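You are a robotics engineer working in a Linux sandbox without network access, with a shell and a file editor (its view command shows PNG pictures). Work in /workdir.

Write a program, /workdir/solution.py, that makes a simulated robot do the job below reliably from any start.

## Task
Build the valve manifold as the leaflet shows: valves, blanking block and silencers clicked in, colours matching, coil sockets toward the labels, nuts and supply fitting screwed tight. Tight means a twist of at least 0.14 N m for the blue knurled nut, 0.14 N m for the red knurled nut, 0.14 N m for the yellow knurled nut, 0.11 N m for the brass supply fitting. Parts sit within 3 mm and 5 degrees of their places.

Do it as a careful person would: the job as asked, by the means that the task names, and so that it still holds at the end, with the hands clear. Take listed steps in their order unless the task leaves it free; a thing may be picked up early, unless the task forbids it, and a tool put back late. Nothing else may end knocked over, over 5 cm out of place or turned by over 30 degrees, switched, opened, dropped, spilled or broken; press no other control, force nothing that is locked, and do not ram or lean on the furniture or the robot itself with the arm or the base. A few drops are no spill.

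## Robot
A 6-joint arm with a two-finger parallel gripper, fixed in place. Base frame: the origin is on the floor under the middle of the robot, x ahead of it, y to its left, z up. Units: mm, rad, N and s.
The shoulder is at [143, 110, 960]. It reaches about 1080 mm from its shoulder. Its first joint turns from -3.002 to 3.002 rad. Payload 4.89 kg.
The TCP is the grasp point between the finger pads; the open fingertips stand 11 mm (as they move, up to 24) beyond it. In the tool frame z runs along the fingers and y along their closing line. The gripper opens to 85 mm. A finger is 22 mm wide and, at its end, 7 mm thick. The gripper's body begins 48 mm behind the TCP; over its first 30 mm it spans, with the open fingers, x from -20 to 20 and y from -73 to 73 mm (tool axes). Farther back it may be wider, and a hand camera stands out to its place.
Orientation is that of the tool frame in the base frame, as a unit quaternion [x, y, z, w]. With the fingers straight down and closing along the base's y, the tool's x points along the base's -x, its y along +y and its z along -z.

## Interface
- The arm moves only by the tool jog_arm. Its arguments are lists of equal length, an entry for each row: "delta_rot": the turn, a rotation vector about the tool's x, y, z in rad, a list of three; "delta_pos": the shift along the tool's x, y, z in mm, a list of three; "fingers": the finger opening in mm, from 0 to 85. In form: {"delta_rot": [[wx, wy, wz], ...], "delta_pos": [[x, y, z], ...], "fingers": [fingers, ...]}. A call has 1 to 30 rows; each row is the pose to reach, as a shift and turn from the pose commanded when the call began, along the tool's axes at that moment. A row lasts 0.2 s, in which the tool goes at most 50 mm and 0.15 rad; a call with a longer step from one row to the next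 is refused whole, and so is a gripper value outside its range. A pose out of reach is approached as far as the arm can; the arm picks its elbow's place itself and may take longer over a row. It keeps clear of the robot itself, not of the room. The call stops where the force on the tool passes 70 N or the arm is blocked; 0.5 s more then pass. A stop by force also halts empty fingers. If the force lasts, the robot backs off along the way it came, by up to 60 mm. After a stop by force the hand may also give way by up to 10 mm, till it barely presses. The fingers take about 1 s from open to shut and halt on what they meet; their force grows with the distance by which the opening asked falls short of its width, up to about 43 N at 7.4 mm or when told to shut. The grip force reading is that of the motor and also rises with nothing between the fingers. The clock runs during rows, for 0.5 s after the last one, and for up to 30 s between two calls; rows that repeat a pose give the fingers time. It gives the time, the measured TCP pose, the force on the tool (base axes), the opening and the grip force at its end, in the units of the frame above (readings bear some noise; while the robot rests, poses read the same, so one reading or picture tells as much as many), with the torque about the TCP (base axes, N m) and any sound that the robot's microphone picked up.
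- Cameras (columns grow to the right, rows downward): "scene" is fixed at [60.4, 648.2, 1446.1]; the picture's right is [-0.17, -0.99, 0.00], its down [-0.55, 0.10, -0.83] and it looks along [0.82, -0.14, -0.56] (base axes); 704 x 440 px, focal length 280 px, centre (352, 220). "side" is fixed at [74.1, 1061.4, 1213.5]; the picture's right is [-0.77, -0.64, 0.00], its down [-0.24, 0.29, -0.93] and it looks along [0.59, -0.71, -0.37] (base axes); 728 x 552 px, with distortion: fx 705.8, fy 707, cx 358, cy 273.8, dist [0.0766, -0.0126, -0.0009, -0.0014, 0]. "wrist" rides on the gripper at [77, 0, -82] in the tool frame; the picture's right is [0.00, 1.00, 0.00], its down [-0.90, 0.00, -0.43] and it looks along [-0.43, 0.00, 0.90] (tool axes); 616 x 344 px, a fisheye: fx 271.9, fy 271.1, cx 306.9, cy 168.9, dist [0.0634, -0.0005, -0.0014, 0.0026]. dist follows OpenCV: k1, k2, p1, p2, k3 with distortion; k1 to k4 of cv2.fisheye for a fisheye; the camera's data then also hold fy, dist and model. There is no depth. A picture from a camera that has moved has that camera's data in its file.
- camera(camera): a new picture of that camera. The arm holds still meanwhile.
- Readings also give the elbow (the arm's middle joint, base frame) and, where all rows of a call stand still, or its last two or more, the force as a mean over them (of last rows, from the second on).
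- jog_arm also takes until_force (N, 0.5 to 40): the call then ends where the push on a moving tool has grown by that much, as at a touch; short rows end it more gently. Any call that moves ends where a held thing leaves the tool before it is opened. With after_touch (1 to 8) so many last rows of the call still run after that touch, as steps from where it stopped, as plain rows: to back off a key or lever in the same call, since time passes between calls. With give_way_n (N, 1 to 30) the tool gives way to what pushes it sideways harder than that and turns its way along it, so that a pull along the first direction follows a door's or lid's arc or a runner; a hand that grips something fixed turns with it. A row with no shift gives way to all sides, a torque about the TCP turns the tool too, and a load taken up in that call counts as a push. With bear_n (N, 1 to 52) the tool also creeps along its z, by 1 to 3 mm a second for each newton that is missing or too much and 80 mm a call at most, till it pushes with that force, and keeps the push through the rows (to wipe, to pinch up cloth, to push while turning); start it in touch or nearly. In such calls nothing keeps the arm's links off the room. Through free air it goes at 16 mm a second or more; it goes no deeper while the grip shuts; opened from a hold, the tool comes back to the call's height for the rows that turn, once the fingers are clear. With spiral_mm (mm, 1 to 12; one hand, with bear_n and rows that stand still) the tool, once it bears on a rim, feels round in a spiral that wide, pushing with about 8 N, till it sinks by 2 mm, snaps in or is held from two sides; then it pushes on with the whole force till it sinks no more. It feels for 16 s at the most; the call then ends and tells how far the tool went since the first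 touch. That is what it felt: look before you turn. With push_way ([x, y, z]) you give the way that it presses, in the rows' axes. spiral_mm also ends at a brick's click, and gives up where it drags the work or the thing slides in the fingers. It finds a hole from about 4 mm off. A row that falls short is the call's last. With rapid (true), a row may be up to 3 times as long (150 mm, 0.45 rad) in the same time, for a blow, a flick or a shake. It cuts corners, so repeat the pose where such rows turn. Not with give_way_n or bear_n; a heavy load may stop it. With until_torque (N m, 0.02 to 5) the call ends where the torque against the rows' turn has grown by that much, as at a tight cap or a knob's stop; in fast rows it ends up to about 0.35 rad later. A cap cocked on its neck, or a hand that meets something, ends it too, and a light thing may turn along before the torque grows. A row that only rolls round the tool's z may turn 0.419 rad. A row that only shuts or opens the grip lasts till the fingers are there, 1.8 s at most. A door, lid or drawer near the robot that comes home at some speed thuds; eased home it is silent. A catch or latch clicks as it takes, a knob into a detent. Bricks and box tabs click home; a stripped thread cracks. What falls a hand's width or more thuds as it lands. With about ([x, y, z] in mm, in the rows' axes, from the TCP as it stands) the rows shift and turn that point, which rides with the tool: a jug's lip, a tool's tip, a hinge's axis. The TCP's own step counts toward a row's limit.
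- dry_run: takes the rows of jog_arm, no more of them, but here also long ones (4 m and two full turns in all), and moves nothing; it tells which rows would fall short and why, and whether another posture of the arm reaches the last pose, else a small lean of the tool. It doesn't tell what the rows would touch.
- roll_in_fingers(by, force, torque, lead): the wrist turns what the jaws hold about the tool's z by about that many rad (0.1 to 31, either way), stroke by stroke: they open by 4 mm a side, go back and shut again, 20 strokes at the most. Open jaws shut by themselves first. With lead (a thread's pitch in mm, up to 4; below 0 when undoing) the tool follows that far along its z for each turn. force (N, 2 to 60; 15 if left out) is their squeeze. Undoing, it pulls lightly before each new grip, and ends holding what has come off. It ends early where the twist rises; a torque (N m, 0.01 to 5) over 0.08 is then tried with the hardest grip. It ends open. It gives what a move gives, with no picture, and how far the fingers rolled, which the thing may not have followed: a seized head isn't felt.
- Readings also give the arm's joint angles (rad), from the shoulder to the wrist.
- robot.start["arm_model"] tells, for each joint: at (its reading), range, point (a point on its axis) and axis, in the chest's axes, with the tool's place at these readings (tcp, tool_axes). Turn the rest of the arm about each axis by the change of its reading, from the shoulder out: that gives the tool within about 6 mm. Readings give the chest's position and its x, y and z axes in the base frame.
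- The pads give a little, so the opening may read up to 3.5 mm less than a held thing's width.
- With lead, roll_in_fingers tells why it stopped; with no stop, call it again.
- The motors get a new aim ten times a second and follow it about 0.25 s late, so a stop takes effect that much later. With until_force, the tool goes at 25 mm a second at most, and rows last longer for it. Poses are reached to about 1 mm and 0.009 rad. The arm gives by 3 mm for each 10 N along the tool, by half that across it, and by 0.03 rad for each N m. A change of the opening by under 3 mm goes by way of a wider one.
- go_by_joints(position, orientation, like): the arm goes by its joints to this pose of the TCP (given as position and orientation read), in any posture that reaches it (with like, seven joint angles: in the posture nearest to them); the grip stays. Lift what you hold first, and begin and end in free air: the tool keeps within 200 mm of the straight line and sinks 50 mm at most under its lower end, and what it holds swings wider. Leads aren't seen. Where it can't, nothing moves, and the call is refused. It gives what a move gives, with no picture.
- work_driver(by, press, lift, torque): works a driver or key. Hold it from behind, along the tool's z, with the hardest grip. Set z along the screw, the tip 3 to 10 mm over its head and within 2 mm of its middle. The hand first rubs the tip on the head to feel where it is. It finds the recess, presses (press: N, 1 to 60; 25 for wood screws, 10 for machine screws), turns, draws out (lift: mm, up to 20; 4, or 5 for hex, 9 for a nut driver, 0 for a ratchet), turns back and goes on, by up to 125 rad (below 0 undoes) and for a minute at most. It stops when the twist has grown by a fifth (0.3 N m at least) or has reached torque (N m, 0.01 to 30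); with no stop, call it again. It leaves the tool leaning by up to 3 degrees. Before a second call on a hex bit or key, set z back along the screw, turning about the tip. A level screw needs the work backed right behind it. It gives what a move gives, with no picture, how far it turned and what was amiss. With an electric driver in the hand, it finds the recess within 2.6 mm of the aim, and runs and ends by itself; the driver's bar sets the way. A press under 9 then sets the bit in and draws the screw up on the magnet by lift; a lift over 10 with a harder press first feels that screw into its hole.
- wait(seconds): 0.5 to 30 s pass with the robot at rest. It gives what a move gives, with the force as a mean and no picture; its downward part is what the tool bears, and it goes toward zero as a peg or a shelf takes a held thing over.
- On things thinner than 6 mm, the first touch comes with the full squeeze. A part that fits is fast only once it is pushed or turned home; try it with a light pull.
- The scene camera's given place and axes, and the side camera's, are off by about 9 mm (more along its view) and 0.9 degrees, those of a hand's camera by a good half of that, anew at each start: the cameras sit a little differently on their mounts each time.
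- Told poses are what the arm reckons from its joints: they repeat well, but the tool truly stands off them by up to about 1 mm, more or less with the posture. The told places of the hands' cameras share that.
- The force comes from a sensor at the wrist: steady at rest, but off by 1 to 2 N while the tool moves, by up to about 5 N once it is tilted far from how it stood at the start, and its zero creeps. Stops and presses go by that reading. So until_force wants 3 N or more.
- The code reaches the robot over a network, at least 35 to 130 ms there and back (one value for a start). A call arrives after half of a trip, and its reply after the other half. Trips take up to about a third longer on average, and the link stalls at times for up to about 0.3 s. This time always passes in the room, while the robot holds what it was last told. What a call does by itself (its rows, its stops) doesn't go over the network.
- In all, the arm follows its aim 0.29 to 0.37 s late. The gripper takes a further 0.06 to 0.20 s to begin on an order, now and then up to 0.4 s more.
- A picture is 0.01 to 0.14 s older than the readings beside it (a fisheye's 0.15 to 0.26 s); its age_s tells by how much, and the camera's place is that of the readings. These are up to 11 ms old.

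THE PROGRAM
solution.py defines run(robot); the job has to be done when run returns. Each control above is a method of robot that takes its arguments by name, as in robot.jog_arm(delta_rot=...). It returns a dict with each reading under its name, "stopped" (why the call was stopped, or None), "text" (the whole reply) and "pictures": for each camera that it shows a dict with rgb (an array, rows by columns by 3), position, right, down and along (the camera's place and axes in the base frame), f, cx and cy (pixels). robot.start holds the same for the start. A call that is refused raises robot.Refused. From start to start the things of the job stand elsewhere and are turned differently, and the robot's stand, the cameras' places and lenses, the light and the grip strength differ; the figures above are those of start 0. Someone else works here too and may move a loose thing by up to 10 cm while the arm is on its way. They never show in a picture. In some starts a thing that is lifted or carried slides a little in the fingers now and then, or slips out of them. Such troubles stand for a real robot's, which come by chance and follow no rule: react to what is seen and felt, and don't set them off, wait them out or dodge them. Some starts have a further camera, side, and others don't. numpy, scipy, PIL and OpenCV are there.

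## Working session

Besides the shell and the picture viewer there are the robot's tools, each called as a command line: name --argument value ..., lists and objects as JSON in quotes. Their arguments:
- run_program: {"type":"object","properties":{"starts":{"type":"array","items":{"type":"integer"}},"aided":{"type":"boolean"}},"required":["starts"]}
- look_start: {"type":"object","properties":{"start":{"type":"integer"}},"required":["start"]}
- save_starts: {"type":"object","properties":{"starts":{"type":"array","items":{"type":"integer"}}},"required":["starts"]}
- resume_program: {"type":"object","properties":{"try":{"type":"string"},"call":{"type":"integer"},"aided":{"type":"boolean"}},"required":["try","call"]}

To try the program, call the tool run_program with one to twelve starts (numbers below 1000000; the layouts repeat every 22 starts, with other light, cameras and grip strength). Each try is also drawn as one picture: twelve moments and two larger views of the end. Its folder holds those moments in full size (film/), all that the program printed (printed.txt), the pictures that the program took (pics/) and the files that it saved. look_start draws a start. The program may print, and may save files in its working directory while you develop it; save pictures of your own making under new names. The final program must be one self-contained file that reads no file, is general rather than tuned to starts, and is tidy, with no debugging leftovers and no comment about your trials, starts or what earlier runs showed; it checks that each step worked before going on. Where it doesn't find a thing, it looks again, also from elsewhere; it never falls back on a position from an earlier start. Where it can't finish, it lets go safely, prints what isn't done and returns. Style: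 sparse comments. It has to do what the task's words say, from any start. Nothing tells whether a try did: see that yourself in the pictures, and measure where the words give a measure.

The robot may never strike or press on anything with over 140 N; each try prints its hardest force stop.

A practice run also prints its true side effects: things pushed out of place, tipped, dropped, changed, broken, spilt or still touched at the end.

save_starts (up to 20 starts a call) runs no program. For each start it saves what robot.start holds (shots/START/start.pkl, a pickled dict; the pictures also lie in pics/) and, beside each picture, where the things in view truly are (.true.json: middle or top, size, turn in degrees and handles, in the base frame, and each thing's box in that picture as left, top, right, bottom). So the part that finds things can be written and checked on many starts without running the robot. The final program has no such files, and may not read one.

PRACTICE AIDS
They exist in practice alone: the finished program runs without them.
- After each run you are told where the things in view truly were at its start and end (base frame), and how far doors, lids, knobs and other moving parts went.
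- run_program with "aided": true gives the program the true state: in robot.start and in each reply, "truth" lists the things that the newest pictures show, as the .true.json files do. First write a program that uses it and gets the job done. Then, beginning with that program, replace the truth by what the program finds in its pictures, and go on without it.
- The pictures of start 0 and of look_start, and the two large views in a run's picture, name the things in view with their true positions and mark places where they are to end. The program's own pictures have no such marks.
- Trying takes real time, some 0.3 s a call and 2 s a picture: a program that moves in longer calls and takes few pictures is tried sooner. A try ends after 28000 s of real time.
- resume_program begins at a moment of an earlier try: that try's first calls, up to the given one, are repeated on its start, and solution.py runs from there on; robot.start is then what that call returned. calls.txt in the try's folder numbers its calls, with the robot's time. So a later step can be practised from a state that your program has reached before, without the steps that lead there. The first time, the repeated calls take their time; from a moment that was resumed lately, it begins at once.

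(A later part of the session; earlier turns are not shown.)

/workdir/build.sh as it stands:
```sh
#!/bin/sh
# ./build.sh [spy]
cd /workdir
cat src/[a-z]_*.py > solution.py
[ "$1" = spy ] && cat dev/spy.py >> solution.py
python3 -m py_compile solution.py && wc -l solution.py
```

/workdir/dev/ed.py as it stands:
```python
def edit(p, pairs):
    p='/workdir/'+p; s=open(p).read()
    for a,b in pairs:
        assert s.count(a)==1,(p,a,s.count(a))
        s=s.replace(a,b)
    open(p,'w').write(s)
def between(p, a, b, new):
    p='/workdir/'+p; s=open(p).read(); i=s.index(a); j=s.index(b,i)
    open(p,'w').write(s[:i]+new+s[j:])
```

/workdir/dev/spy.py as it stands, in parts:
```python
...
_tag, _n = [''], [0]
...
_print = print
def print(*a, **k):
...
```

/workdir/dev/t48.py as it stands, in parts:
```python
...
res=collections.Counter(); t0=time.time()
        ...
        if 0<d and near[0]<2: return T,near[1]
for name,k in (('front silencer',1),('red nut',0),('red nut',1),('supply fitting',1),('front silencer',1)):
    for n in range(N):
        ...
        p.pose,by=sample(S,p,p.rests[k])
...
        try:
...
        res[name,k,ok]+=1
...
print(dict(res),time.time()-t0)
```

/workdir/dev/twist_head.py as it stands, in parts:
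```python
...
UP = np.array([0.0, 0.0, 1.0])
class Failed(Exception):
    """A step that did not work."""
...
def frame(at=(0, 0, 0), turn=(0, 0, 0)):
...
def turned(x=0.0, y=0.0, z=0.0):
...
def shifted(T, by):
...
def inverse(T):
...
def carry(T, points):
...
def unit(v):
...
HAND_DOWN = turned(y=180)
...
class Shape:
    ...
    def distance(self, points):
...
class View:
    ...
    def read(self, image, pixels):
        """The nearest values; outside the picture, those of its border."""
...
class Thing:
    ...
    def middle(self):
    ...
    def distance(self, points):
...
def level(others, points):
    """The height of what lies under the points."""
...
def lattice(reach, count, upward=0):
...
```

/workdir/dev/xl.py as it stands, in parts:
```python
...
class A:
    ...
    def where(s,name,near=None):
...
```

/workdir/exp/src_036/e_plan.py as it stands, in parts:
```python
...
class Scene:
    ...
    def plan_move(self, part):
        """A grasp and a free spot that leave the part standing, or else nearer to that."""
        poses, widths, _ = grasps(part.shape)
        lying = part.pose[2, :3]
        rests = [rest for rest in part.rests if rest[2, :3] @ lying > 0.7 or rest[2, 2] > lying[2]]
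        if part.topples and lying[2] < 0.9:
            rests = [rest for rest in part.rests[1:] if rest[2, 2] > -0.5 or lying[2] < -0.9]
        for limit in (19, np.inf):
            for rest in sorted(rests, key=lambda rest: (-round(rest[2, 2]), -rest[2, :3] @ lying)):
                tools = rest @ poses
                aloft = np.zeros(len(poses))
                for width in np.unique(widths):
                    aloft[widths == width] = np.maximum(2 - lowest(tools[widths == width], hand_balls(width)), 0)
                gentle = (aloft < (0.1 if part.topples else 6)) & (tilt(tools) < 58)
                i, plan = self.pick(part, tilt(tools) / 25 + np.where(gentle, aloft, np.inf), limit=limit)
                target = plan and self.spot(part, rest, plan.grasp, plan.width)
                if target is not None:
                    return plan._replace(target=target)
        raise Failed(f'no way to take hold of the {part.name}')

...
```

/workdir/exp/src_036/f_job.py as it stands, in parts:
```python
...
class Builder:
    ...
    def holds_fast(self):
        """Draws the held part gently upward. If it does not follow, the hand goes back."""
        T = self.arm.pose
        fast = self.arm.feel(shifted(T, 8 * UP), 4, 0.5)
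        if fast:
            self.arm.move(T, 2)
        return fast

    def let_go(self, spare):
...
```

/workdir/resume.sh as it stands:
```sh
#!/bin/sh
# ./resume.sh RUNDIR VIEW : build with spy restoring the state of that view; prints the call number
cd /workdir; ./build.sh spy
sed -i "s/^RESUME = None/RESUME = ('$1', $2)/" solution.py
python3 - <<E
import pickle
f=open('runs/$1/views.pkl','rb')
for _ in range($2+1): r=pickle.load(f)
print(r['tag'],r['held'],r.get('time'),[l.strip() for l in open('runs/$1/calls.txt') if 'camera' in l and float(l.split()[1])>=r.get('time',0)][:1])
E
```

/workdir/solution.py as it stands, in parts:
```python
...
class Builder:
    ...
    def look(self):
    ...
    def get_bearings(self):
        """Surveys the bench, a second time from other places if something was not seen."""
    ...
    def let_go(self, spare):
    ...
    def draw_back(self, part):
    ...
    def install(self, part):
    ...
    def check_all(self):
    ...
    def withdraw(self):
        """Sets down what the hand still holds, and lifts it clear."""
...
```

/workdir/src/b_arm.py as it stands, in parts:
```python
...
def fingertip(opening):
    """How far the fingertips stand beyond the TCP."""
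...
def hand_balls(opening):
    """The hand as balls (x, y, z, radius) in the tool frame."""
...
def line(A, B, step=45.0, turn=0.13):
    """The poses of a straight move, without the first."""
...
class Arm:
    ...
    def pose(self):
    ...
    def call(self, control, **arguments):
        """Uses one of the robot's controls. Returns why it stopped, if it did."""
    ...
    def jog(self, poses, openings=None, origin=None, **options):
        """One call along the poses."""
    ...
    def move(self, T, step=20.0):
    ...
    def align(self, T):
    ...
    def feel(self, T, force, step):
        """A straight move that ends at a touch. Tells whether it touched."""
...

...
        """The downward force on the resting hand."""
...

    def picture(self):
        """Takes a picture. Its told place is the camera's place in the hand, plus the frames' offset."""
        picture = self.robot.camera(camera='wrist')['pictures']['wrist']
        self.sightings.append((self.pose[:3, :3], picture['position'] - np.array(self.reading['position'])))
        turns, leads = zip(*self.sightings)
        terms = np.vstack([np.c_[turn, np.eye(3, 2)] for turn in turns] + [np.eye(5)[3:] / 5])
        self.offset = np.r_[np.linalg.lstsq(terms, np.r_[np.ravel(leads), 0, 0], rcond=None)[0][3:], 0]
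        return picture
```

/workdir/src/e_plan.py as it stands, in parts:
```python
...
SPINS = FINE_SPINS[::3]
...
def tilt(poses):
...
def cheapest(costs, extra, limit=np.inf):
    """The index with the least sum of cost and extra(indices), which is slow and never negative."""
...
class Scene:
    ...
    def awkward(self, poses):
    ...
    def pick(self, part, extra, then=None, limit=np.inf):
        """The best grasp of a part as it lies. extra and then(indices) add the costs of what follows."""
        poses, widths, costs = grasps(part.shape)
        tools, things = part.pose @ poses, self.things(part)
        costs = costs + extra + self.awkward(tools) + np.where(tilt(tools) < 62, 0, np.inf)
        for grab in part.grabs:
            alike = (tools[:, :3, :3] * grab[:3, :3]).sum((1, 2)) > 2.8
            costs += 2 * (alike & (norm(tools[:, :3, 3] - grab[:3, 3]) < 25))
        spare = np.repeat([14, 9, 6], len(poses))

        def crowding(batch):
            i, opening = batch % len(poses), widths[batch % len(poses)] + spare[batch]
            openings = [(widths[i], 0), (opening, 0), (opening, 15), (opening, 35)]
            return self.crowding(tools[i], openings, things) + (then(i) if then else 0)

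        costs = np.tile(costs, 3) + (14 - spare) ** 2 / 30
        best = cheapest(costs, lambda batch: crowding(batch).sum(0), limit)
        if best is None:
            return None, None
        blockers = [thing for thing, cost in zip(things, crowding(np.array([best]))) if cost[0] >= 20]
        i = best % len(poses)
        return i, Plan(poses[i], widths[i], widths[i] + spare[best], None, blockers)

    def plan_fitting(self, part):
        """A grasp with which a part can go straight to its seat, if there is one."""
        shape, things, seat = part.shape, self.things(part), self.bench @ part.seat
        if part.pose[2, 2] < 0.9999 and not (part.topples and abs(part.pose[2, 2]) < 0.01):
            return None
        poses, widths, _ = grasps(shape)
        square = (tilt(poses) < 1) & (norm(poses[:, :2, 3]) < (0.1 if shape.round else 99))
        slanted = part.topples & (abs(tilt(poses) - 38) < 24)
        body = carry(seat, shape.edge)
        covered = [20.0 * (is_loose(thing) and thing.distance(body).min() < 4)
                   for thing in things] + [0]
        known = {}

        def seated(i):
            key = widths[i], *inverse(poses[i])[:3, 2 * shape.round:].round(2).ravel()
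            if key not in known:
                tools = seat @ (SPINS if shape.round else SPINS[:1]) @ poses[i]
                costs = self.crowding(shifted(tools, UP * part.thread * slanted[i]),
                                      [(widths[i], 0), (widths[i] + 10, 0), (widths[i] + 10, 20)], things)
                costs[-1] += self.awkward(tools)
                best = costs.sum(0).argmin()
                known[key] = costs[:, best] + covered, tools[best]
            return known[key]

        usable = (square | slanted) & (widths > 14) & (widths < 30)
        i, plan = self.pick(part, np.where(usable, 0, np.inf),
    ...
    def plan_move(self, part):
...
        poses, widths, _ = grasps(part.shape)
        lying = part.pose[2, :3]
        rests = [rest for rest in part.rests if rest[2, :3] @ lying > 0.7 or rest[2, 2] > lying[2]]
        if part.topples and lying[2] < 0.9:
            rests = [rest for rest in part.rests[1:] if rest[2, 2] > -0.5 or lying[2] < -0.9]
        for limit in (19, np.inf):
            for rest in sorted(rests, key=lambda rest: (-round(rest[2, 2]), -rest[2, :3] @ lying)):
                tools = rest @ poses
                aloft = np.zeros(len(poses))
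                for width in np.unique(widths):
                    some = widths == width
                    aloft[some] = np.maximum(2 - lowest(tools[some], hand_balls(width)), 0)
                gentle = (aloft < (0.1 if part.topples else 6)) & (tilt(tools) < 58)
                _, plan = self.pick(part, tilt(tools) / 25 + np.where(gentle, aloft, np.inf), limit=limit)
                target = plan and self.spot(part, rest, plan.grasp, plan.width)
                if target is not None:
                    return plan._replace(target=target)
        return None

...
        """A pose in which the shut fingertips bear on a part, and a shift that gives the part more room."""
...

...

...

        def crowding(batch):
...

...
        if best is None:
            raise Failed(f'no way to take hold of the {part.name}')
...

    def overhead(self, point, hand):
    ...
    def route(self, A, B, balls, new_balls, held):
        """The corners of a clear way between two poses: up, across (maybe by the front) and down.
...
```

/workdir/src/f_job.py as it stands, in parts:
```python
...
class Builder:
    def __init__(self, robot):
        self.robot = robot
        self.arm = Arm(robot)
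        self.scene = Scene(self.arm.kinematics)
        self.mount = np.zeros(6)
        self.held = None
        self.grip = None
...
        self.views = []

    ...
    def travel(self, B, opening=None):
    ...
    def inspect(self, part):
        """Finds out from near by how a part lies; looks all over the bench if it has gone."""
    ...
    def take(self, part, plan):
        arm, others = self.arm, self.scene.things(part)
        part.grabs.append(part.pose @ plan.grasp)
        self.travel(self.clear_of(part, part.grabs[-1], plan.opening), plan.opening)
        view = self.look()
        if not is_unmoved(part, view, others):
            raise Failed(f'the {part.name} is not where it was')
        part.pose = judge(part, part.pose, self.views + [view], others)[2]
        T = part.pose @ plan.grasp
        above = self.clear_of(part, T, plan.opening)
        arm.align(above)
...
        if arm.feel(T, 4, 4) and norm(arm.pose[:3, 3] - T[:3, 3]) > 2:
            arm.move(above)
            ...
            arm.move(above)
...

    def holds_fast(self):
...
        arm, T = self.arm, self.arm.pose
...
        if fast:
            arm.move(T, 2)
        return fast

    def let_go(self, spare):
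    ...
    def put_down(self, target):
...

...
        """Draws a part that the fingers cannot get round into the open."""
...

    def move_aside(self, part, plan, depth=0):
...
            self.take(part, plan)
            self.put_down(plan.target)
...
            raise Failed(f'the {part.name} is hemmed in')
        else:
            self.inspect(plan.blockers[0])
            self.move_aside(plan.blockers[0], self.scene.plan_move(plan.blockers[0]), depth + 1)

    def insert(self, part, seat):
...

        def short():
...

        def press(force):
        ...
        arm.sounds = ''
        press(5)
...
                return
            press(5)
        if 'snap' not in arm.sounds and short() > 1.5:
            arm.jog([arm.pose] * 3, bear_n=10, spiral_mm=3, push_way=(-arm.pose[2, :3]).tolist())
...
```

```bash
cd /workdir && python - <<'E'
exec(open('dev/ed.py').read())
edit('src/b_arm.py',[("""    def picture(self):
""","""    def load(self):
        \"\"\"The downward force on the resting hand.\"\"\"
        self.call('wait', seconds=1)
        return -self.reading.get('mean force', self.reading['ft_force'])[2]

    def picture(self):
""")])
edit('src/e_plan.py',[
('''"""A grasp and a free spot that leave the part standing, or else nearer to that."""''','''"""A grasp and a free spot that leave the part standing, or else nearer to that, if there are any."""'''),
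("""        raise Failed(f'no way to take hold of the {part.name}')

""","""        return None

    def plan_drag(self, part):
        \"\"\"A pose in which the shut fingertips bear on a part, and a shift that gives the part more room.\"\"\"
        things, ways = self.things(part), 22 * SPINS[:, :3, 0]
        around = part.middle + lattice(part.shape.radius + 40, 61)
        walls = around[level(things, around) > level(things, part.middle) + 1.5]

        def hemming(way):
            return 1 + sum(np.exp(-part.distance(walls - way * t) / 4).sum() for t in (0.2, 0.5, 1))

        hemmed = np.array([hemming(way) for way in ways]) / hemming(np.zeros(3))
        top = frame([*part.middle[:2], level([part], part.middle)])
        holds = [(0, 0), (0, -7), (0, 7), (30, 10), (-30, -10)]
        tools = np.concatenate([top @ SPINS @ HAND_DOWN @ turned(y=pitch) @ frame([aside, 0, -fingertip(0)])
                                for pitch, aside in holds])
        costs = np.where(hemmed < 1, 12 * hemmed, np.inf)[:, None] + self.awkward(tools)
        costs += 2 - 2 * abs(unit(ways) @ tools[:, :3, 0].T)

        def crowding(batch):
            T, way = tools[batch % len(tools)], ways[batch // len(tools)]
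            shifts = 10 * UP, -2 * UP, way / 2 - 2 * UP, way - 2 * UP
            return sum(self.crowding(shifted(T, shift), [(0, 0)], things, 1).sum(0) for shift in shifts) / 2

        best = cheapest(costs.ravel(), crowding, 20)
        if best is None:
            raise Failed(f'no way to take hold of the {part.name}')
        return tools[best % len(tools)], ways[best // len(tools)]

""")])
edit('src/f_job.py',[
("""        self.grip = None
        self.views""","""        self.grip = None
        self.tare = 0
        self.views"""),
("""        arm.align(above)
        if arm.feel""","""        arm.align(above)
        self.tare = arm.load()
        if arm.feel"""),
('''        """Draws the held part gently upward. If it does not follow, the hand goes back."""
        T = self.arm.pose
        fast = self.arm.feel(shifted(T, 8 * UP), 4, 0.5)
        if fast:
            self.arm.move(T, 2)
        return fast
''','''        """Draws the held part gently upward. If it stays, or a nut lifts its valve, the hand goes back."""
        arm, T = self.arm, self.arm.pose
        fast = arm.feel(shifted(T, 6 * UP), 4, 0.5) or (self.held.shape.disc and arm.load() > self.tare + 1)
        if fast:
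            arm.move(T, 2)
        return fast
'''),
("""    def move_aside(self, part, plan, depth=0):
        if plan.blockers:
            if depth > 1:
                raise Failed(f'the {part.name} is hemmed in')
            self.inspect(plan.blockers[0])
            return self.move_aside(plan.blockers[0], self.scene.plan_move(plan.blockers[0]), depth + 1)
        self.take(part, plan)
        self.put_down(plan.target)
""","""    def drag(self, part):
        \"\"\"Draws a part that the fingers cannot get round into the open.\"\"\"
        arm, (T, way) = self.arm, self.scene.plan_drag(part)
        self.travel(shifted(T, 10 * UP), 0)
        arm.align(shifted(T, 10 * UP))
        if arm.feel(shifted(T, -5 * UP), 3, 1):
            bearing = shifted(arm.pose, -2 * UP)
            arm.jog([bearing] * 2 + line(bearing, shifted(bearing, way), 1.5), until_force=12)
            part.pose = shifted(part.pose, way / 2)
        arm.move(shifted(arm.pose, 12 * UP), 2)

    def move_aside(self, part, plan, depth=0):
        if plan is None:
            self.drag(part)
        elif not plan.blockers:
            self.take(part, plan)
            self.put_down(plan.target)
        elif depth > 1:
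            raise Failed(f'the {part.name} is hemmed in')
        else:
            self.inspect(plan.blockers[0])
            self.move_aside(plan.blockers[0], self.scene.plan_move(plan.blockers[0]), depth + 1)
"""),
("""        press(5)
        if 'snap' not in""","""        press(5)
        if part.thread and short() > 1.5:
            if self.holds_fast():
                return
            press(5)
        if 'snap' not in"""),
])
edit('dev/t48.py',[("""        try:
            ok=bool(S.plan_fitting(p) or S.plan_move(p))
        except Failed: ok=False
        res[name,k,ok]+=1
        if not ok: print(name,k,by,carry(inverse(S.bench),p.middle).round(),(inverse(S.bench)@p.pose)[:3,2].round(2),flush=True)
""","""        ok=False; notes=[]; at=carry(inverse(S.bench),p.middle).round()
        try:
            for drags in range(5):
                if S.plan_fitting(p) or S.plan_move(p):
                    ok=drags; break
                t1=time.time(); T,way=S.plan_drag(p); notes.append((round(tilt(T)),(way@S.bench[:3,:3]).round()[:2].tolist(),round(time.time()-t1,1)))
                S.route(shifted(T,150*UP),shifted(T,10*UP),hand_balls(85),hand_balls(0),None)
                ax=p.pose[:3,2]
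                p.pose=shifted(p.pose,way if abs(ax[2])>.5 or not p.shape.round else (way+ax*(way@ax))/2)
            else: ok='no'
        except Failed as e: ok='no'; notes.append(str(e))
        res[name,k,ok]+=1
        if ok: print(ok,name,k,by,at,(inverse(S.bench)@p.pose)[:3,2].round(2),notes,flush=True)
"""),(",('coil for the red valve',1),('coil for the red valve',4),('red valve',4),('blanking block',0)",",('front silencer',1)")])
E
./build.sh; export OMP_NUM_THREADS=1 OPENBLAS_NUM_THREADS=1
timeout 400 python dev/t48.py 1 16 > /tmp/a1.txt 2>&1 & timeout 400 python dev/t48.py 2 16 > /tmp/a2.txt 2>&1; wait; cat /tmp/a1.txt /tmp/a2.txt
```

```text
1799 solution.py
1 front silencer 1 manifold [-116.   64.    8.] [0.92 0.4  0.  ] [(0, [0.0, 22.0], 0.1)]
no front silencer 1 leaflet [-183.  145.    8.] [-0.77  0.64  0.  ] ['no way to take hold of the front silencer']
1 front silencer 1 black tray [-316. -124.   12.] [-0.76  0.65  0.  ] [(0, [-6.0, 21.0], 0.1)]
2 front silencer 1 cream tray [377. -76.  12.] [-0.87  0.5   0.  ] [(0, [-0.0, -22.0], 0.0), (0, [-0.0, -22.0], 0.1)]
2 front silencer 1 black tray [-386.  -21.   12.] [-0.9  -0.44  0.  ] [(30, [21.0, 6.0], 0.0), (30, [22.0, -0.0], 0.1)]
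no red nut 0 black tray [-391.   55.   12.] [0. 0. 1.] ['no way to take hold of the red nut']
1 red nut 1 white block [ 298. -109.   11.] [-0.39  0.92  0.  ] [(0, [16.0, 16.0], 0.1)]
1 red nut 1 white block [ 226. -112.   11.] [ 0.43 -0.9   0.  ] [(0, [-16.0, 16.0], 0.1)]
1 red nut 1 manifold [ 41. -60.  11.] [ 0.31 -0.95  0.  ] [(0, [-0.0, -22.0], 0.1)]
no supply fitting 1 black tray [-390.   85.   11.] [ 0.32 -0.95  0.  ] ['no way to take hold of the supply fitting']
1 supply fitting 1 cream tray [329. -93.  11.] [-0.97  0.23  0.  ] [(0, [11.0, -19.0], 0.1)]
4 supply fitting 1 white block [ 240. -105.   11.] [-0.94 -0.35  0.  ] [(0, [21.0, 6.0], 0.1), (0, [22.0, -0.0], 0.1), (0, [21.0, -6.0], 0.1), (0, [19.0, -11.0], 0.1)]
1 supply fitting 1 manifold [64. 61. 11.] [0.97 0.24 0.  ] [(0, [0.0, 22.0], 0.1)]
1 supply fitting 1 white block [ 286. -176.   11.] [-0.77 -0.63  0.  ] [(0, [-0.0, -22.0], 0.1)]
1 front silencer 1 leaflet [-58. 142.   8.] [0.92 0.39 0.  ] [(0, [6.0, -21.0], 0.1)]
1 front silencer 1 black tray [-354. -148.    8.] [0.92 0.39 0.  ] [(0, [6.0, -21.0], 0.1)]
1 front silencer 1 manifold [ 66. -64.   8.] [0.89 0.46 0.  ] [(0, [-0.0, -22.0], 0.1)]
2 front silencer 1 manifold [180.  33.   8.] [ 0.74 -0.67  0.  ] [(0, [-6.0, 21.0], 0.1), (0, [0.0, 22.0], 0.1)]
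2 front silencer 1 white block [ 301. -108.    8.] [ 0.94 -0.33  0.  ] [(0, [21.0, 6.0], 0.1), (0, [22.0, -0.0], 0.1)]
1 front silencer 1 cream tray [374. -75.  12.] [ 0.64 -0.77  0.  ] [(0, [-11.0, 19.0], 0.0)]
{('front silencer', 1, 1): 6, ('front silencer', 1, 0): 21, ('front silencer', 1, 'no'): 1, ('front silencer', 1, 2): 4, ('red nut', 0, 0): 15, ('red nut', 0, 'no'): 1, ('red nut', 1, 0): 13, ('red nut', 1, 1): 3, ('supply fitting', 1, 'no'): 1, ('supply fitting', 1, 1): 3, ('supply fitting', 1, 0): 11, ('supply fitting', 1, 4): 1} 372.65089106559753
1 front silencer 1 black tray [-192.  -96.    8.] [ 0.39 -0.92  0.  ] [(0, [22.0, -0.0], 0.1)]
1 front silencer 1 cream tray [357. -94.   8.] [ 0.94 -0.34  0.  ] [(0, [-0.0, -22.0], 0.1)]
1 front silencer 1 cream tray [247. -75.  12.] [ 0.44 -0.9   0.  ] [(0, [0.0, 22.0], 0.1)]
1 red nut 0 black tray [-354. -121.   12.] [0. 0. 1.] [(0, [11.0, 19.0], 0.1)]
1 red nut 1 leaflet [-179.  141.   11.] [-0.67  0.74  0.  ] [(30, [-11.0, -19.0], 0.0)]
1 red nut 1 manifold [-38. -62.  11.] [-0.65 -0.76  0.  ] [(0, [-0.0, -22.0], 0.1)]
no red nut 1 black tray [-372.   85.   11.] [-0.66 -0.75  0.  ] ['no way to take hold of the red nut']
1 supply fitting 1 white block [ 331. -120.   11.] [-0.05  1.    0.  ] [(0, [21.0, 6.0], 0.1)]
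no supply fitting 1 black tray [-367.   90.   11.] [ 0.86 -0.51  0.  ] ['no way to take hold of the supply fitting']
1 supply fitting 1 manifold [ 90. -65.  11.] [0.56 0.83 0.  ] [(0, [-0.0, -22.0], 0.1)]
2 supply fitting 1 cream tray [221. -94.  11.] [ 0.98 -0.21  0.  ] [(0, [-21.0, -6.0], 0.1), (0, [-21.0, -6.0], 0.1)]
1 front silencer 1 cream tray [230.  57.  12.] [-1.   -0.07  0.  ] [(0, [-0.0, -22.0], 0.0)]
3 front silencer 1 white block [ 288. -109.    8.] [-0.99 -0.14  0.  ] [(0, [19.0, 11.0], 0.1), (0, [22.0, -0.0], 0.1), (0, [19.0, -11.0], 0.1)]
1 front silencer 1 black tray [-365.  -36.   12.] [0.43 0.9  0.  ] [(30, [21.0, 6.0], 0.0)]
1 front silencer 1 manifold [79. 70.  8.] [-0.84  0.54  0.  ] [(0, [0.0, 22.0], 0.1)]
1 front silencer 1 manifold [99. 62.  8.] [ 0.91 -0.42  0.  ] [(0, [0.0, 22.0], 0.1)]
2 front silencer 1 black tray [-379. -131.    8.] [ 0.25 -0.97  0.  ] [(0, [-21.0, -6.0], 0.1), (0, [-21.0, -6.0], 0.1)]
1 front silencer 1 cream tray [267. -73.  12.] [-0.45  0.89  0.  ] [(0, [0.0, 22.0], 0.1)]
2 front silencer 1 leaflet [-35. 145.   8.] [-1.   -0.07  0.  ] [(0, [6.0, -21.0], 0.1), (0, [6.0, -21.0], 0.1)]
{('front silencer', 1, 1): 8, ('front silencer', 1, 0): 21, ('red nut', 0, 0): 15, ('red nut', 0, 1): 1, ('red nut', 1, 0): 13, ('red nut', 1, 1): 2, ('red nut', 1, 'no'): 1, ('supply fitting', 1, 0): 12, ('supply fitting', 1, 1): 2, ('supply fitting', 1, 'no'): 1, ('supply fitting', 1, 2): 1, ('front silencer', 1, 3): 1, ('front silencer', 1, 2): 2} 344.97406363487244
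```

```bash
cd /workdir && python - <<'E'
exec(open('dev/ed.py').read())
edit('src/e_plan.py',[("holds = [(0, 0), (0, -7), (0, 7), (30, 10), (-30, -10)]","holds = [(0, 0), (0, -7), (0, 7), (25, 10), (-25, -10), (45, 10), (-45, -10)]")])
E
./resume.sh 044_start221 40
```

```text
1992 solution.py
inspect None 539.5 ['168 539.6 s camera']
```

resume_program --try "043_start221" --call 237 --aided true

```text
start 221: the program ran to its end; ended at 2183 s after 317 calls; force stops 0; side effects: none; picture: runs/048_start221/film.png
truly, at the start (base frame, mm): black solenoid coil middle [567.0, -108.0, 754.0], turned -159.0 degrees; black solenoid coil middle [531.0, -42.0, 754.0], turned -147.0 degrees; black solenoid coil middle [883.0, -108.0, 754.0], turned 117.0 degrees; blue air valve middle [548.0, 518.0, 772.0], turned 137.0 degrees; blue knurled nut middle [838.0, 409.0, 746.0], turned -133.0 degrees; red air valve middle [643.0, 295.0, 772.0], turned -79.0 degrees; red knurled nut middle [836.0, 311.0, 746.0], turned -45.0 degrees; yellow air valve middle [636.0, 466.0, 772.0], turned -48.0 degrees; yellow knurled nut middle [573.0, 225.0, 746.0], turned 112.0 degrees; grey blanking block middle [719.0, 688.0, 753.0], turned -106.0 degrees; bronze silencer middle [884.0, 51.0, 761.0], turned -169.0 degrees; bronze silencer middle [531.0, 182.0, 761.0], turned -30.0 degrees; brass supply fitting middle [538.0, 438.0, 754.0], turned -127.0 degrees; white fitting block middle [605.0, 95.0, 749.0], turned -90.0 degrees; cream coil tray middle [740.0, 45.0, 745.0], turned -90.0 degrees
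truly, at the end (base frame, mm): black solenoid coil middle [752.0, 359.0, 816.0], turned -90.0 degrees; black solenoid coil middle [752.0, 311.0, 816.0], turned -90.0 degrees; black solenoid coil middle [752.0, 407.0, 816.0], turned -91.0 degrees; blue air valve middle [745.0, 407.0, 808.0], turned -91.0 degrees; blue knurled nut middle [757.0, 407.0, 836.0], turned -154.0 degrees; red air valve middle [745.0, 359.0, 808.0], turned -91.0 degrees; red knurled nut middle [757.0, 359.0, 836.0], turned -56.0 degrees; yellow air valve middle [745.0, 311.0, 808.0], turned -91.0 degrees; yellow knurled nut middle [757.0, 311.0, 836.0], turned 103.0 degrees; grey blanking block middle [745.0, 263.0, 785.0], turned -90.0 degrees; bronze silencer middle [765.0, 213.0, 785.0], turned -165.0 degrees; bronze silencer middle [725.0, 213.0, 785.0], turned -79.0 degrees; brass supply fitting middle [745.0, 459.0, 783.0], turned -132.0 degrees; leaflet middle [996.0, 304.0, 873.0], turned -86.0 degrees; cream coil tray middle [740.0, 45.0, 745.0], turned -90.0 degrees; white fitting block middle [605.0, 95.0, 749.0], turned -90.0 degrees
v26 Trying again: the blue nut is not where it was.
v43 The manifold is built.
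```

```bash
cd /workdir; head -32 runs/048_start221/log.txt | cut -c1-170; ./resume.sh 044_start214 65 && cat >> solution.py <<'E'


def run(robot):
    b = Builder(robot); b.get_bearings(); arm = b.arm
    part = [p for p in b.scene.parts if p.name == 'red nut'][0]
    for _ in range(2): b.look()
    part.pose = shifted(b.scene.bench @ part.seat, 7 * UP)
    b.held, b.grip, arm.holds, arm.opening, b.tare = part, inverse(arm.pose) @ part.pose, arm.width, 13.5, 0
    _tag.append('insert')
    _print('first pull', b.holds_fast(), arm.sounds)
    arm.feel(shifted(arm.pose, -UP * 9), 5, 1.3)
    arm.jog([arm.pose] * 3, bear_n=10, spiral_mm=3, push_way=(-arm.pose[2, :3]).tolist())
    arm.feel(shifted(arm.pose, -UP * 12), 6, 1.3)
    load0 = arm.load
    def load():
        v = load0(); _print('load', v, arm.reading.get('mean force')); return v
    arm.load = load
    _print('second pull', b.holds_fast(), arm.sounds)
    b.let_go(10); part.pose, part.placed = shifted(b.scene.bench @ part.seat, UP * part.thread), True
    b.draw_back(part)
    _print('empty', load0())
    for p in b.scene.parts: b.install(p)
    b.check_all(); b.withdraw(); _print([p.name for p in b.scene.parts if not p.done])
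E
```

```text
[v4 t970] front silencer: [664.9 147.3 747.9] yaw 92.1 tilt 90.0 TRUE-est [0.9 1.  0.1] yaw 98.0 tilt 91 cpu 6.4
   fit None cpu 7.2
   move None cpu 0.5
       jog_arm {'until_force': 3} [665.3 154.  778.4] 0.0  [0.7, -0.6, 1.2] stopped in row 15: the force on the tool changed by as much as was ask 
[v6 t1008] front silencer: [665.1 159.  747.9] yaw 91.5 tilt 90.0 TRUE-est [1.6 0.2 0.1] yaw -88.0 tilt 91 cpu 3.0
   fit None cpu 6.8
   move ('tilt 0', ([ 0., 22., 15.]), 15.0, 21.0, ([618., 344., 748.]), 'tilt 0', []) cpu 0.3
   is_unmoved front silencer 1.0
      take wait  [650.8 158.6 791.8] 21.2  [0.6, -0.5, 0.2]  
   took [665.1 159.1 747.9] yaw 91.7 tilt 90.0 TRUE-est [1.6 0.1 0.1] yaw -88.0 tilt 91 15.5
      put_down jog_arm  [608.8 330.9 784.4] 15.5  [0.3, -0.3, 0.4]  
      put_down jog_arm {'until_force': 4} [609.8 330.6 774. ] 15.5  [0.2, -0.4, 0.2]  
      put_down jog_arm {'until_force': 4} [610.5 331.1 769.9] 15.5  [0.6, -0.7, 0.4] stopped in row 10: the force on the tool changed by as much as was ask 
      put_down jog_arm  [610.5 331.1 769.8] 30.4  [0.9, -0.6, 0.0]  
      put_down jog_arm  [610.3 331.  790.7] 30.4  [0.4, -0.9, -0.7]  
[v9 t1059] front silencer: [603.1 319.7 747.9] yaw -30.3 tilt 90.0 TRUE-est [1.  0.6 0.1] yaw 149.0 tilt 91 cpu 2.8
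   fit ('tilt 60', ([ 0., 16., 45.]), 15.0, 29.0, ([723., 213., 764.]), 'tilt 30', []) cpu 5.6
   is_unmoved front silencer 1.0
      take wait  [573.1 268.6 789.1] 29.2  [1.5, -0.2, 1.8]  
   took [603.3 319.7 747.9] yaw -30.2 tilt 90.0 TRUE-est [0.8 0.6 0.1] yaw 149.0 tilt 91 14.7
      insert jog_arm  [708.1 212.2 842.4] 14.7  [0.5, -0.8, 0.2]  
      insert jog_arm  [708.1 212.4 834.1] 14.7  [0.5, -0.3, 0.9]  
      insert jog_arm  [706.4 212.3 824.9] 14.7  [0.4, -0.3, 0.7]  
      insert jog_arm  [707.3 213.1 824.8] 14.7  [0.6, 0.0, 0.2]  
      insert jog_arm  [706.5 212.3 824.6] 14.7  [0.3, -0.3, 0.6]  
      insert jog_arm  [706.5 212.3 824.5] 14.7  [0.4, -0.3, 0.7]  
      insert jog_arm {'until_force': 5} [707.3 212.5 808.7] 14.7  [1.0, 0.0, 1.2] stopped in row 16: the force on the tool changed by as much as was ask snap
   on_guide front silencer 0.4
[v13 t1113] coil for the blue valve: [ 877.2 -110.2  754. ] yaw 116.7 tilt 0.0 TRUE-est [ 1.4 -0.  -0. ] yaw 117.0 tilt 0 cpu 3.8
   fit ('tilt 0', ([-0., -0., 34.]), 24.0, 38.0, ([755., 407., 802.]), 'tilt 0', []) cpu 0.8
   is_unmoved coil for the blue valve 1.0
      take wait  [ 877.3 -110.6  803.2] 38.4  [0.2, -0.4, 0.3]  
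1992 solution.py
take None 1088.4 ['324 1088.5 s camera']
```

resume_program --try "043_start214" --call 362 --aided true

```text
start 214: the program ran to its end; ended at 1742 s after 121 calls; force stops 0; side effects: none; picture: runs/049_start214/film.png
truly, at the start (base frame, mm): black solenoid coil middle [635.0, -39.0, 754.0], turned 32.0 degrees; black solenoid coil middle [992.0, -199.0, 754.0], turned 116.0 degrees; black solenoid coil middle [880.0, -87.0, 758.0], turned 177.0 degrees; blue air valve middle [653.0, 289.0, 772.0], turned 20.0 degrees; blue knurled nut middle [923.0, 84.0, 746.0], turned 136.0 degrees; red air valve middle [914.0, 230.0, 775.0], turned -28.0 degrees; red knurled nut middle [642.0, 207.0, 746.0], turned -122.0 degrees; yellow air valve middle [634.0, 539.0, 772.0], turned -26.0 degrees; yellow knurled nut middle [720.0, 219.0, 746.0], turned 16.0 degrees; grey blanking block middle [644.0, 416.0, 749.0], turned 162.0 degrees; bronze silencer middle [671.0, 153.0, 761.0], turned 121.0 degrees; bronze silencer middle [729.0, 143.0, 761.0], turned -139.0 degrees; brass supply fitting middle [885.0, -150.0, 758.0], turned 124.0 degrees
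truly, at the end (base frame, mm): black solenoid coil middle [852.0, 209.0, 816.0], turned -89.0 degrees; black solenoid coil middle [852.0, 257.0, 816.0], turned -91.0 degrees; black solenoid coil middle [852.0, 161.0, 816.0], turned -90.0 degrees; blue air valve middle [845.0, 257.0, 808.0], turned -91.0 degrees; blue knurled nut middle [857.0, 257.0, 836.0], turned 130.0 degrees; red air valve middle [845.0, 209.0, 808.0], turned -89.0 degrees; red knurled nut middle [857.0, 209.0, 836.0], turned -155.0 degrees; yellow air valve middle [845.0, 161.0, 808.0], turned -90.0 degrees; yellow knurled nut middle [857.0, 161.0, 836.0], turned -3.0 degrees; grey blanking block middle [845.0, 113.0, 785.0], turned -90.0 degrees; bronze silencer middle [825.0, 63.0, 785.0], turned 123.0 degrees; bronze silencer middle [865.0, 63.0, 785.0], turned -139.0 degrees; brass supply fitting middle [845.0, 309.0, 783.0], turned 159.0 degrees; leaflet middle [1073.0, 76.0, 873.0], turned -84.0 degrees; cream coil tray middle [851.0, -109.0, 745.0], turned -82.0 degrees; white fitting block middle [705.0, -55.0, 749.0], turned -90.0 degrees
first pull True   
load 0.27 [0.32, 0.41, -0.27]
second pull False     pop snap  
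empty 0.15
load -0.85 [0.46, 0.33, 0.85]
[]
```

```bash
cd /workdir && cut -c1-170 runs/049_start214/log.txt | head -42; ./build.sh; python dev/lint.py; awk 'length>110' solution.py
```

```text
      insert jog_arm {'until_force': 4} [856.1 209.4 868.7] 21.3  [0.5, 0.3, 0.3] stopped in row 6: the force on the tool changed by as much as was aske 
      insert jog_arm  [856.  209.4 868.5] 21.3  [0.3, 0.1, 0.3]  
      insert jog_arm {'until_force': 5} [856.  209.4 868.5] 21.3  [0.4, 0.3, 0.5] stopped in row 4: the force on the tool changed by as much as was aske 
      insert jog_arm {'spiral_mm': 3} [857.  210.  867.7] 21.3  [-0.1, -0.5, 0.2] stopped in row 3: it sank and bears again, or is held from two sides; the commanded pose
      insert jog_arm {'until_force': 6} [856.8 209.8 867.8] 21.3  [0.2, 0.0, 0.8] stopped in row 4: the force on the tool changed by as much as was aske snap
      insert jog_arm {'until_force': 4} [857.  209.9 873.3] 21.3  [0.3, 0.3, -0.3]  
      insert wait  [857.  209.9 873.2] 21.3  [0.3, 0.6, -0.3]  
      insert jog_arm  [857.  209.9 873.2] 31.3  [0.5, 0.5, -0.3]  
      insert jog_arm  [857.  210.  884.8] 31.3  [0.4, 0.0, 0.0]  
      insert wait  [857.  210.  884.8] 31.3  [0.3, -0.1, -0.3]  
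      tighten roll_in_fingers  [856.8 209.8 864.2] 32.4 18.326 [-0.1, 0.2, 0.0]  pop
      tighten roll_in_fingers  [857.5 209.9 859.3] 32.4 15.708 [-0.2, 0.2, 0.7]  
      tighten roll_in_fingers  [856.9 209.6 859. ] 32.7 3.962 [0.4, 0.2, 0.2] the twist at the wrist rose to the torque asked for 
      tighten roll_in_fingers  [858.2 209.9 859.1] 33.5 0.367 [0.1, 0.6, 0.6] the twist at the wrist rose to the torque asked for 
      press_home jog_arm {'until_force': 12} [857.7 209.8 866.1] 0.0  [0.1, 0.3, 1.3] stopped in row 14: the force on the tool changed by as much as was ask snap
   on_guide red nut -0.5
[v5 t1425] yellow nut: [720.3 219.9 748.2] yaw 0.0 tilt 0.0 TRUE-est [-0.3 -0.9 -0.1] yaw 16.0 tilt 0 cpu 3.1
   fit ('tilt 0', ([-0.,  0., 29.]), 22.0, 36.0, ([857., 162., 830.]), 'tilt 0', []) cpu 0.7
   is_unmoved yellow nut 1.0
      take wait  [720.2 220.2 787.3] 35.6  [0.7, 0.3, 0.7]  
   took [720.4 220.1 748.2] yaw 0.0 tilt 0.0 TRUE-est [-0.4 -1.1 -0.1] yaw 16.0 tilt 0 21.3
      insert jog_arm  [857.  162.8 882.8] 21.3  [0.1, 0.2, 0.6]  
      insert jog_arm  [857.9 162.1 872.8] 21.3  [0.1, 0.0, 0.5]  
      insert jog_arm  [857.9 162.2 872.8] 21.3  [0.2, -0.2, 0.6]  
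      insert jog_arm  [857.  162.1 871.6] 21.3  [0.5, -0.1, 1.0]  
      insert jog_arm  [857.  162.1 871.6] 21.3  [0.6, 0.3, 0.5]  
      insert jog_arm {'until_force': 5} [857.2 161.7 866.4] 21.3  [0.6, 0.1, 1.3] stopped in row 6: the force on the tool changed by as much as was aske 
      insert jog_arm  [857.2 161.8 866.4] 31.3  [0.4, 0.3, 0.7]  
      insert jog_arm  [857.3 161.9 884.5] 31.3  [0.2, 0.2, 0.5]  
      tighten roll_in_fingers  [857.9 162.2 862. ] 21.3 12.444 [-0.6, 0.6, 1.0] it has come off its thread and is still held pop
      tighten roll_in_fingers  [857.2 161.3 858.9] 21.3 15.359 [0.9, -0.2, 1.1] it has come off its thread and is still held 
      tighten roll_in_fingers  [858.  162.3 859. ] 21.3 6.283 [2.1, 0.3, 1.0] it has come off its thread and is still held 
      tighten roll_in_fingers  [856.8 161.5 859.3] 21.3 0.0 [0.6, 0.4, 0.7] it has come off its thread and is still held 
      tighten roll_in_fingers  [857.2 161.9 859. ] 21.3 3.159 [0.8, 0.8, 0.6] it has come off its thread and is still held 
      tighten roll_in_fingers  [857.7 162.2 860.3] 32.4 0.506 [0.4, 0.3, 0.7] the twist at the wrist rose to the torque asked for snap
      tighten roll_in_fingers  [857.7 162.1 859.4] 32.7 0.017 [0.7, 0.6, 0.9] the twist at the wrist rose to the torque asked for 
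      press_home jog_arm {'until_force': 12} [857.7 162.4 866.1] 0.0  [0.2, 0.3, 1.6] stopped in row 13: the force on the tool changed by as much as was ask 
   on_guide yellow nut -0.6
      press_home jog_arm {'until_force': 12} [857.5 257.9 866. ] 0.0  [0.1, 0.4, 1.9] stopped in row 14: the force on the tool changed by as much as was ask 
      press_home jog_arm {'until_force': 12} [857.3 209.4 866.2] 0.0  [0.4, 0.5, 2.1] stopped in row 14: the force on the tool changed by as much as was ask 
      press_home jog_arm {'until_force': 12} [857.5 162.1 866. ] 0.0  [0.1, -0.1, 1.7] stopped in row 13: the force on the tool changed by as much as was ask 
      press_home jog_arm {'until_force': 12} [845.9 113.4 818.3] 0.0  [0.5, 0.4, 1.2] stopped in row 12: the force on the tool changed by as much as was ask 
1799 solution.py
unused top ['run']
unused def run
```

```bash
cd /workdir && python - <<'E'
exec(open('dev/ed.py').read())
edit('src/f_job.py',[("""        fast = arm.feel(shifted(T, 6 * UP), 4, 0.5) or (self.held.shape.disc and arm.load() > self.tare + 1)
""","""        fast = (arm.feel(shifted(T, 6 * UP), 4, 0.5)
                or (self.held.shape.disc and 'pop' in arm.sounds and arm.load() > self.tare + 1))
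""")])
E
./build.sh; awk 'length>110' solution.py; grep -c "spy\|_wrap" solution.py; cp solution.py exp/final_v3.py
```

```text
1800 solution.py
0
```

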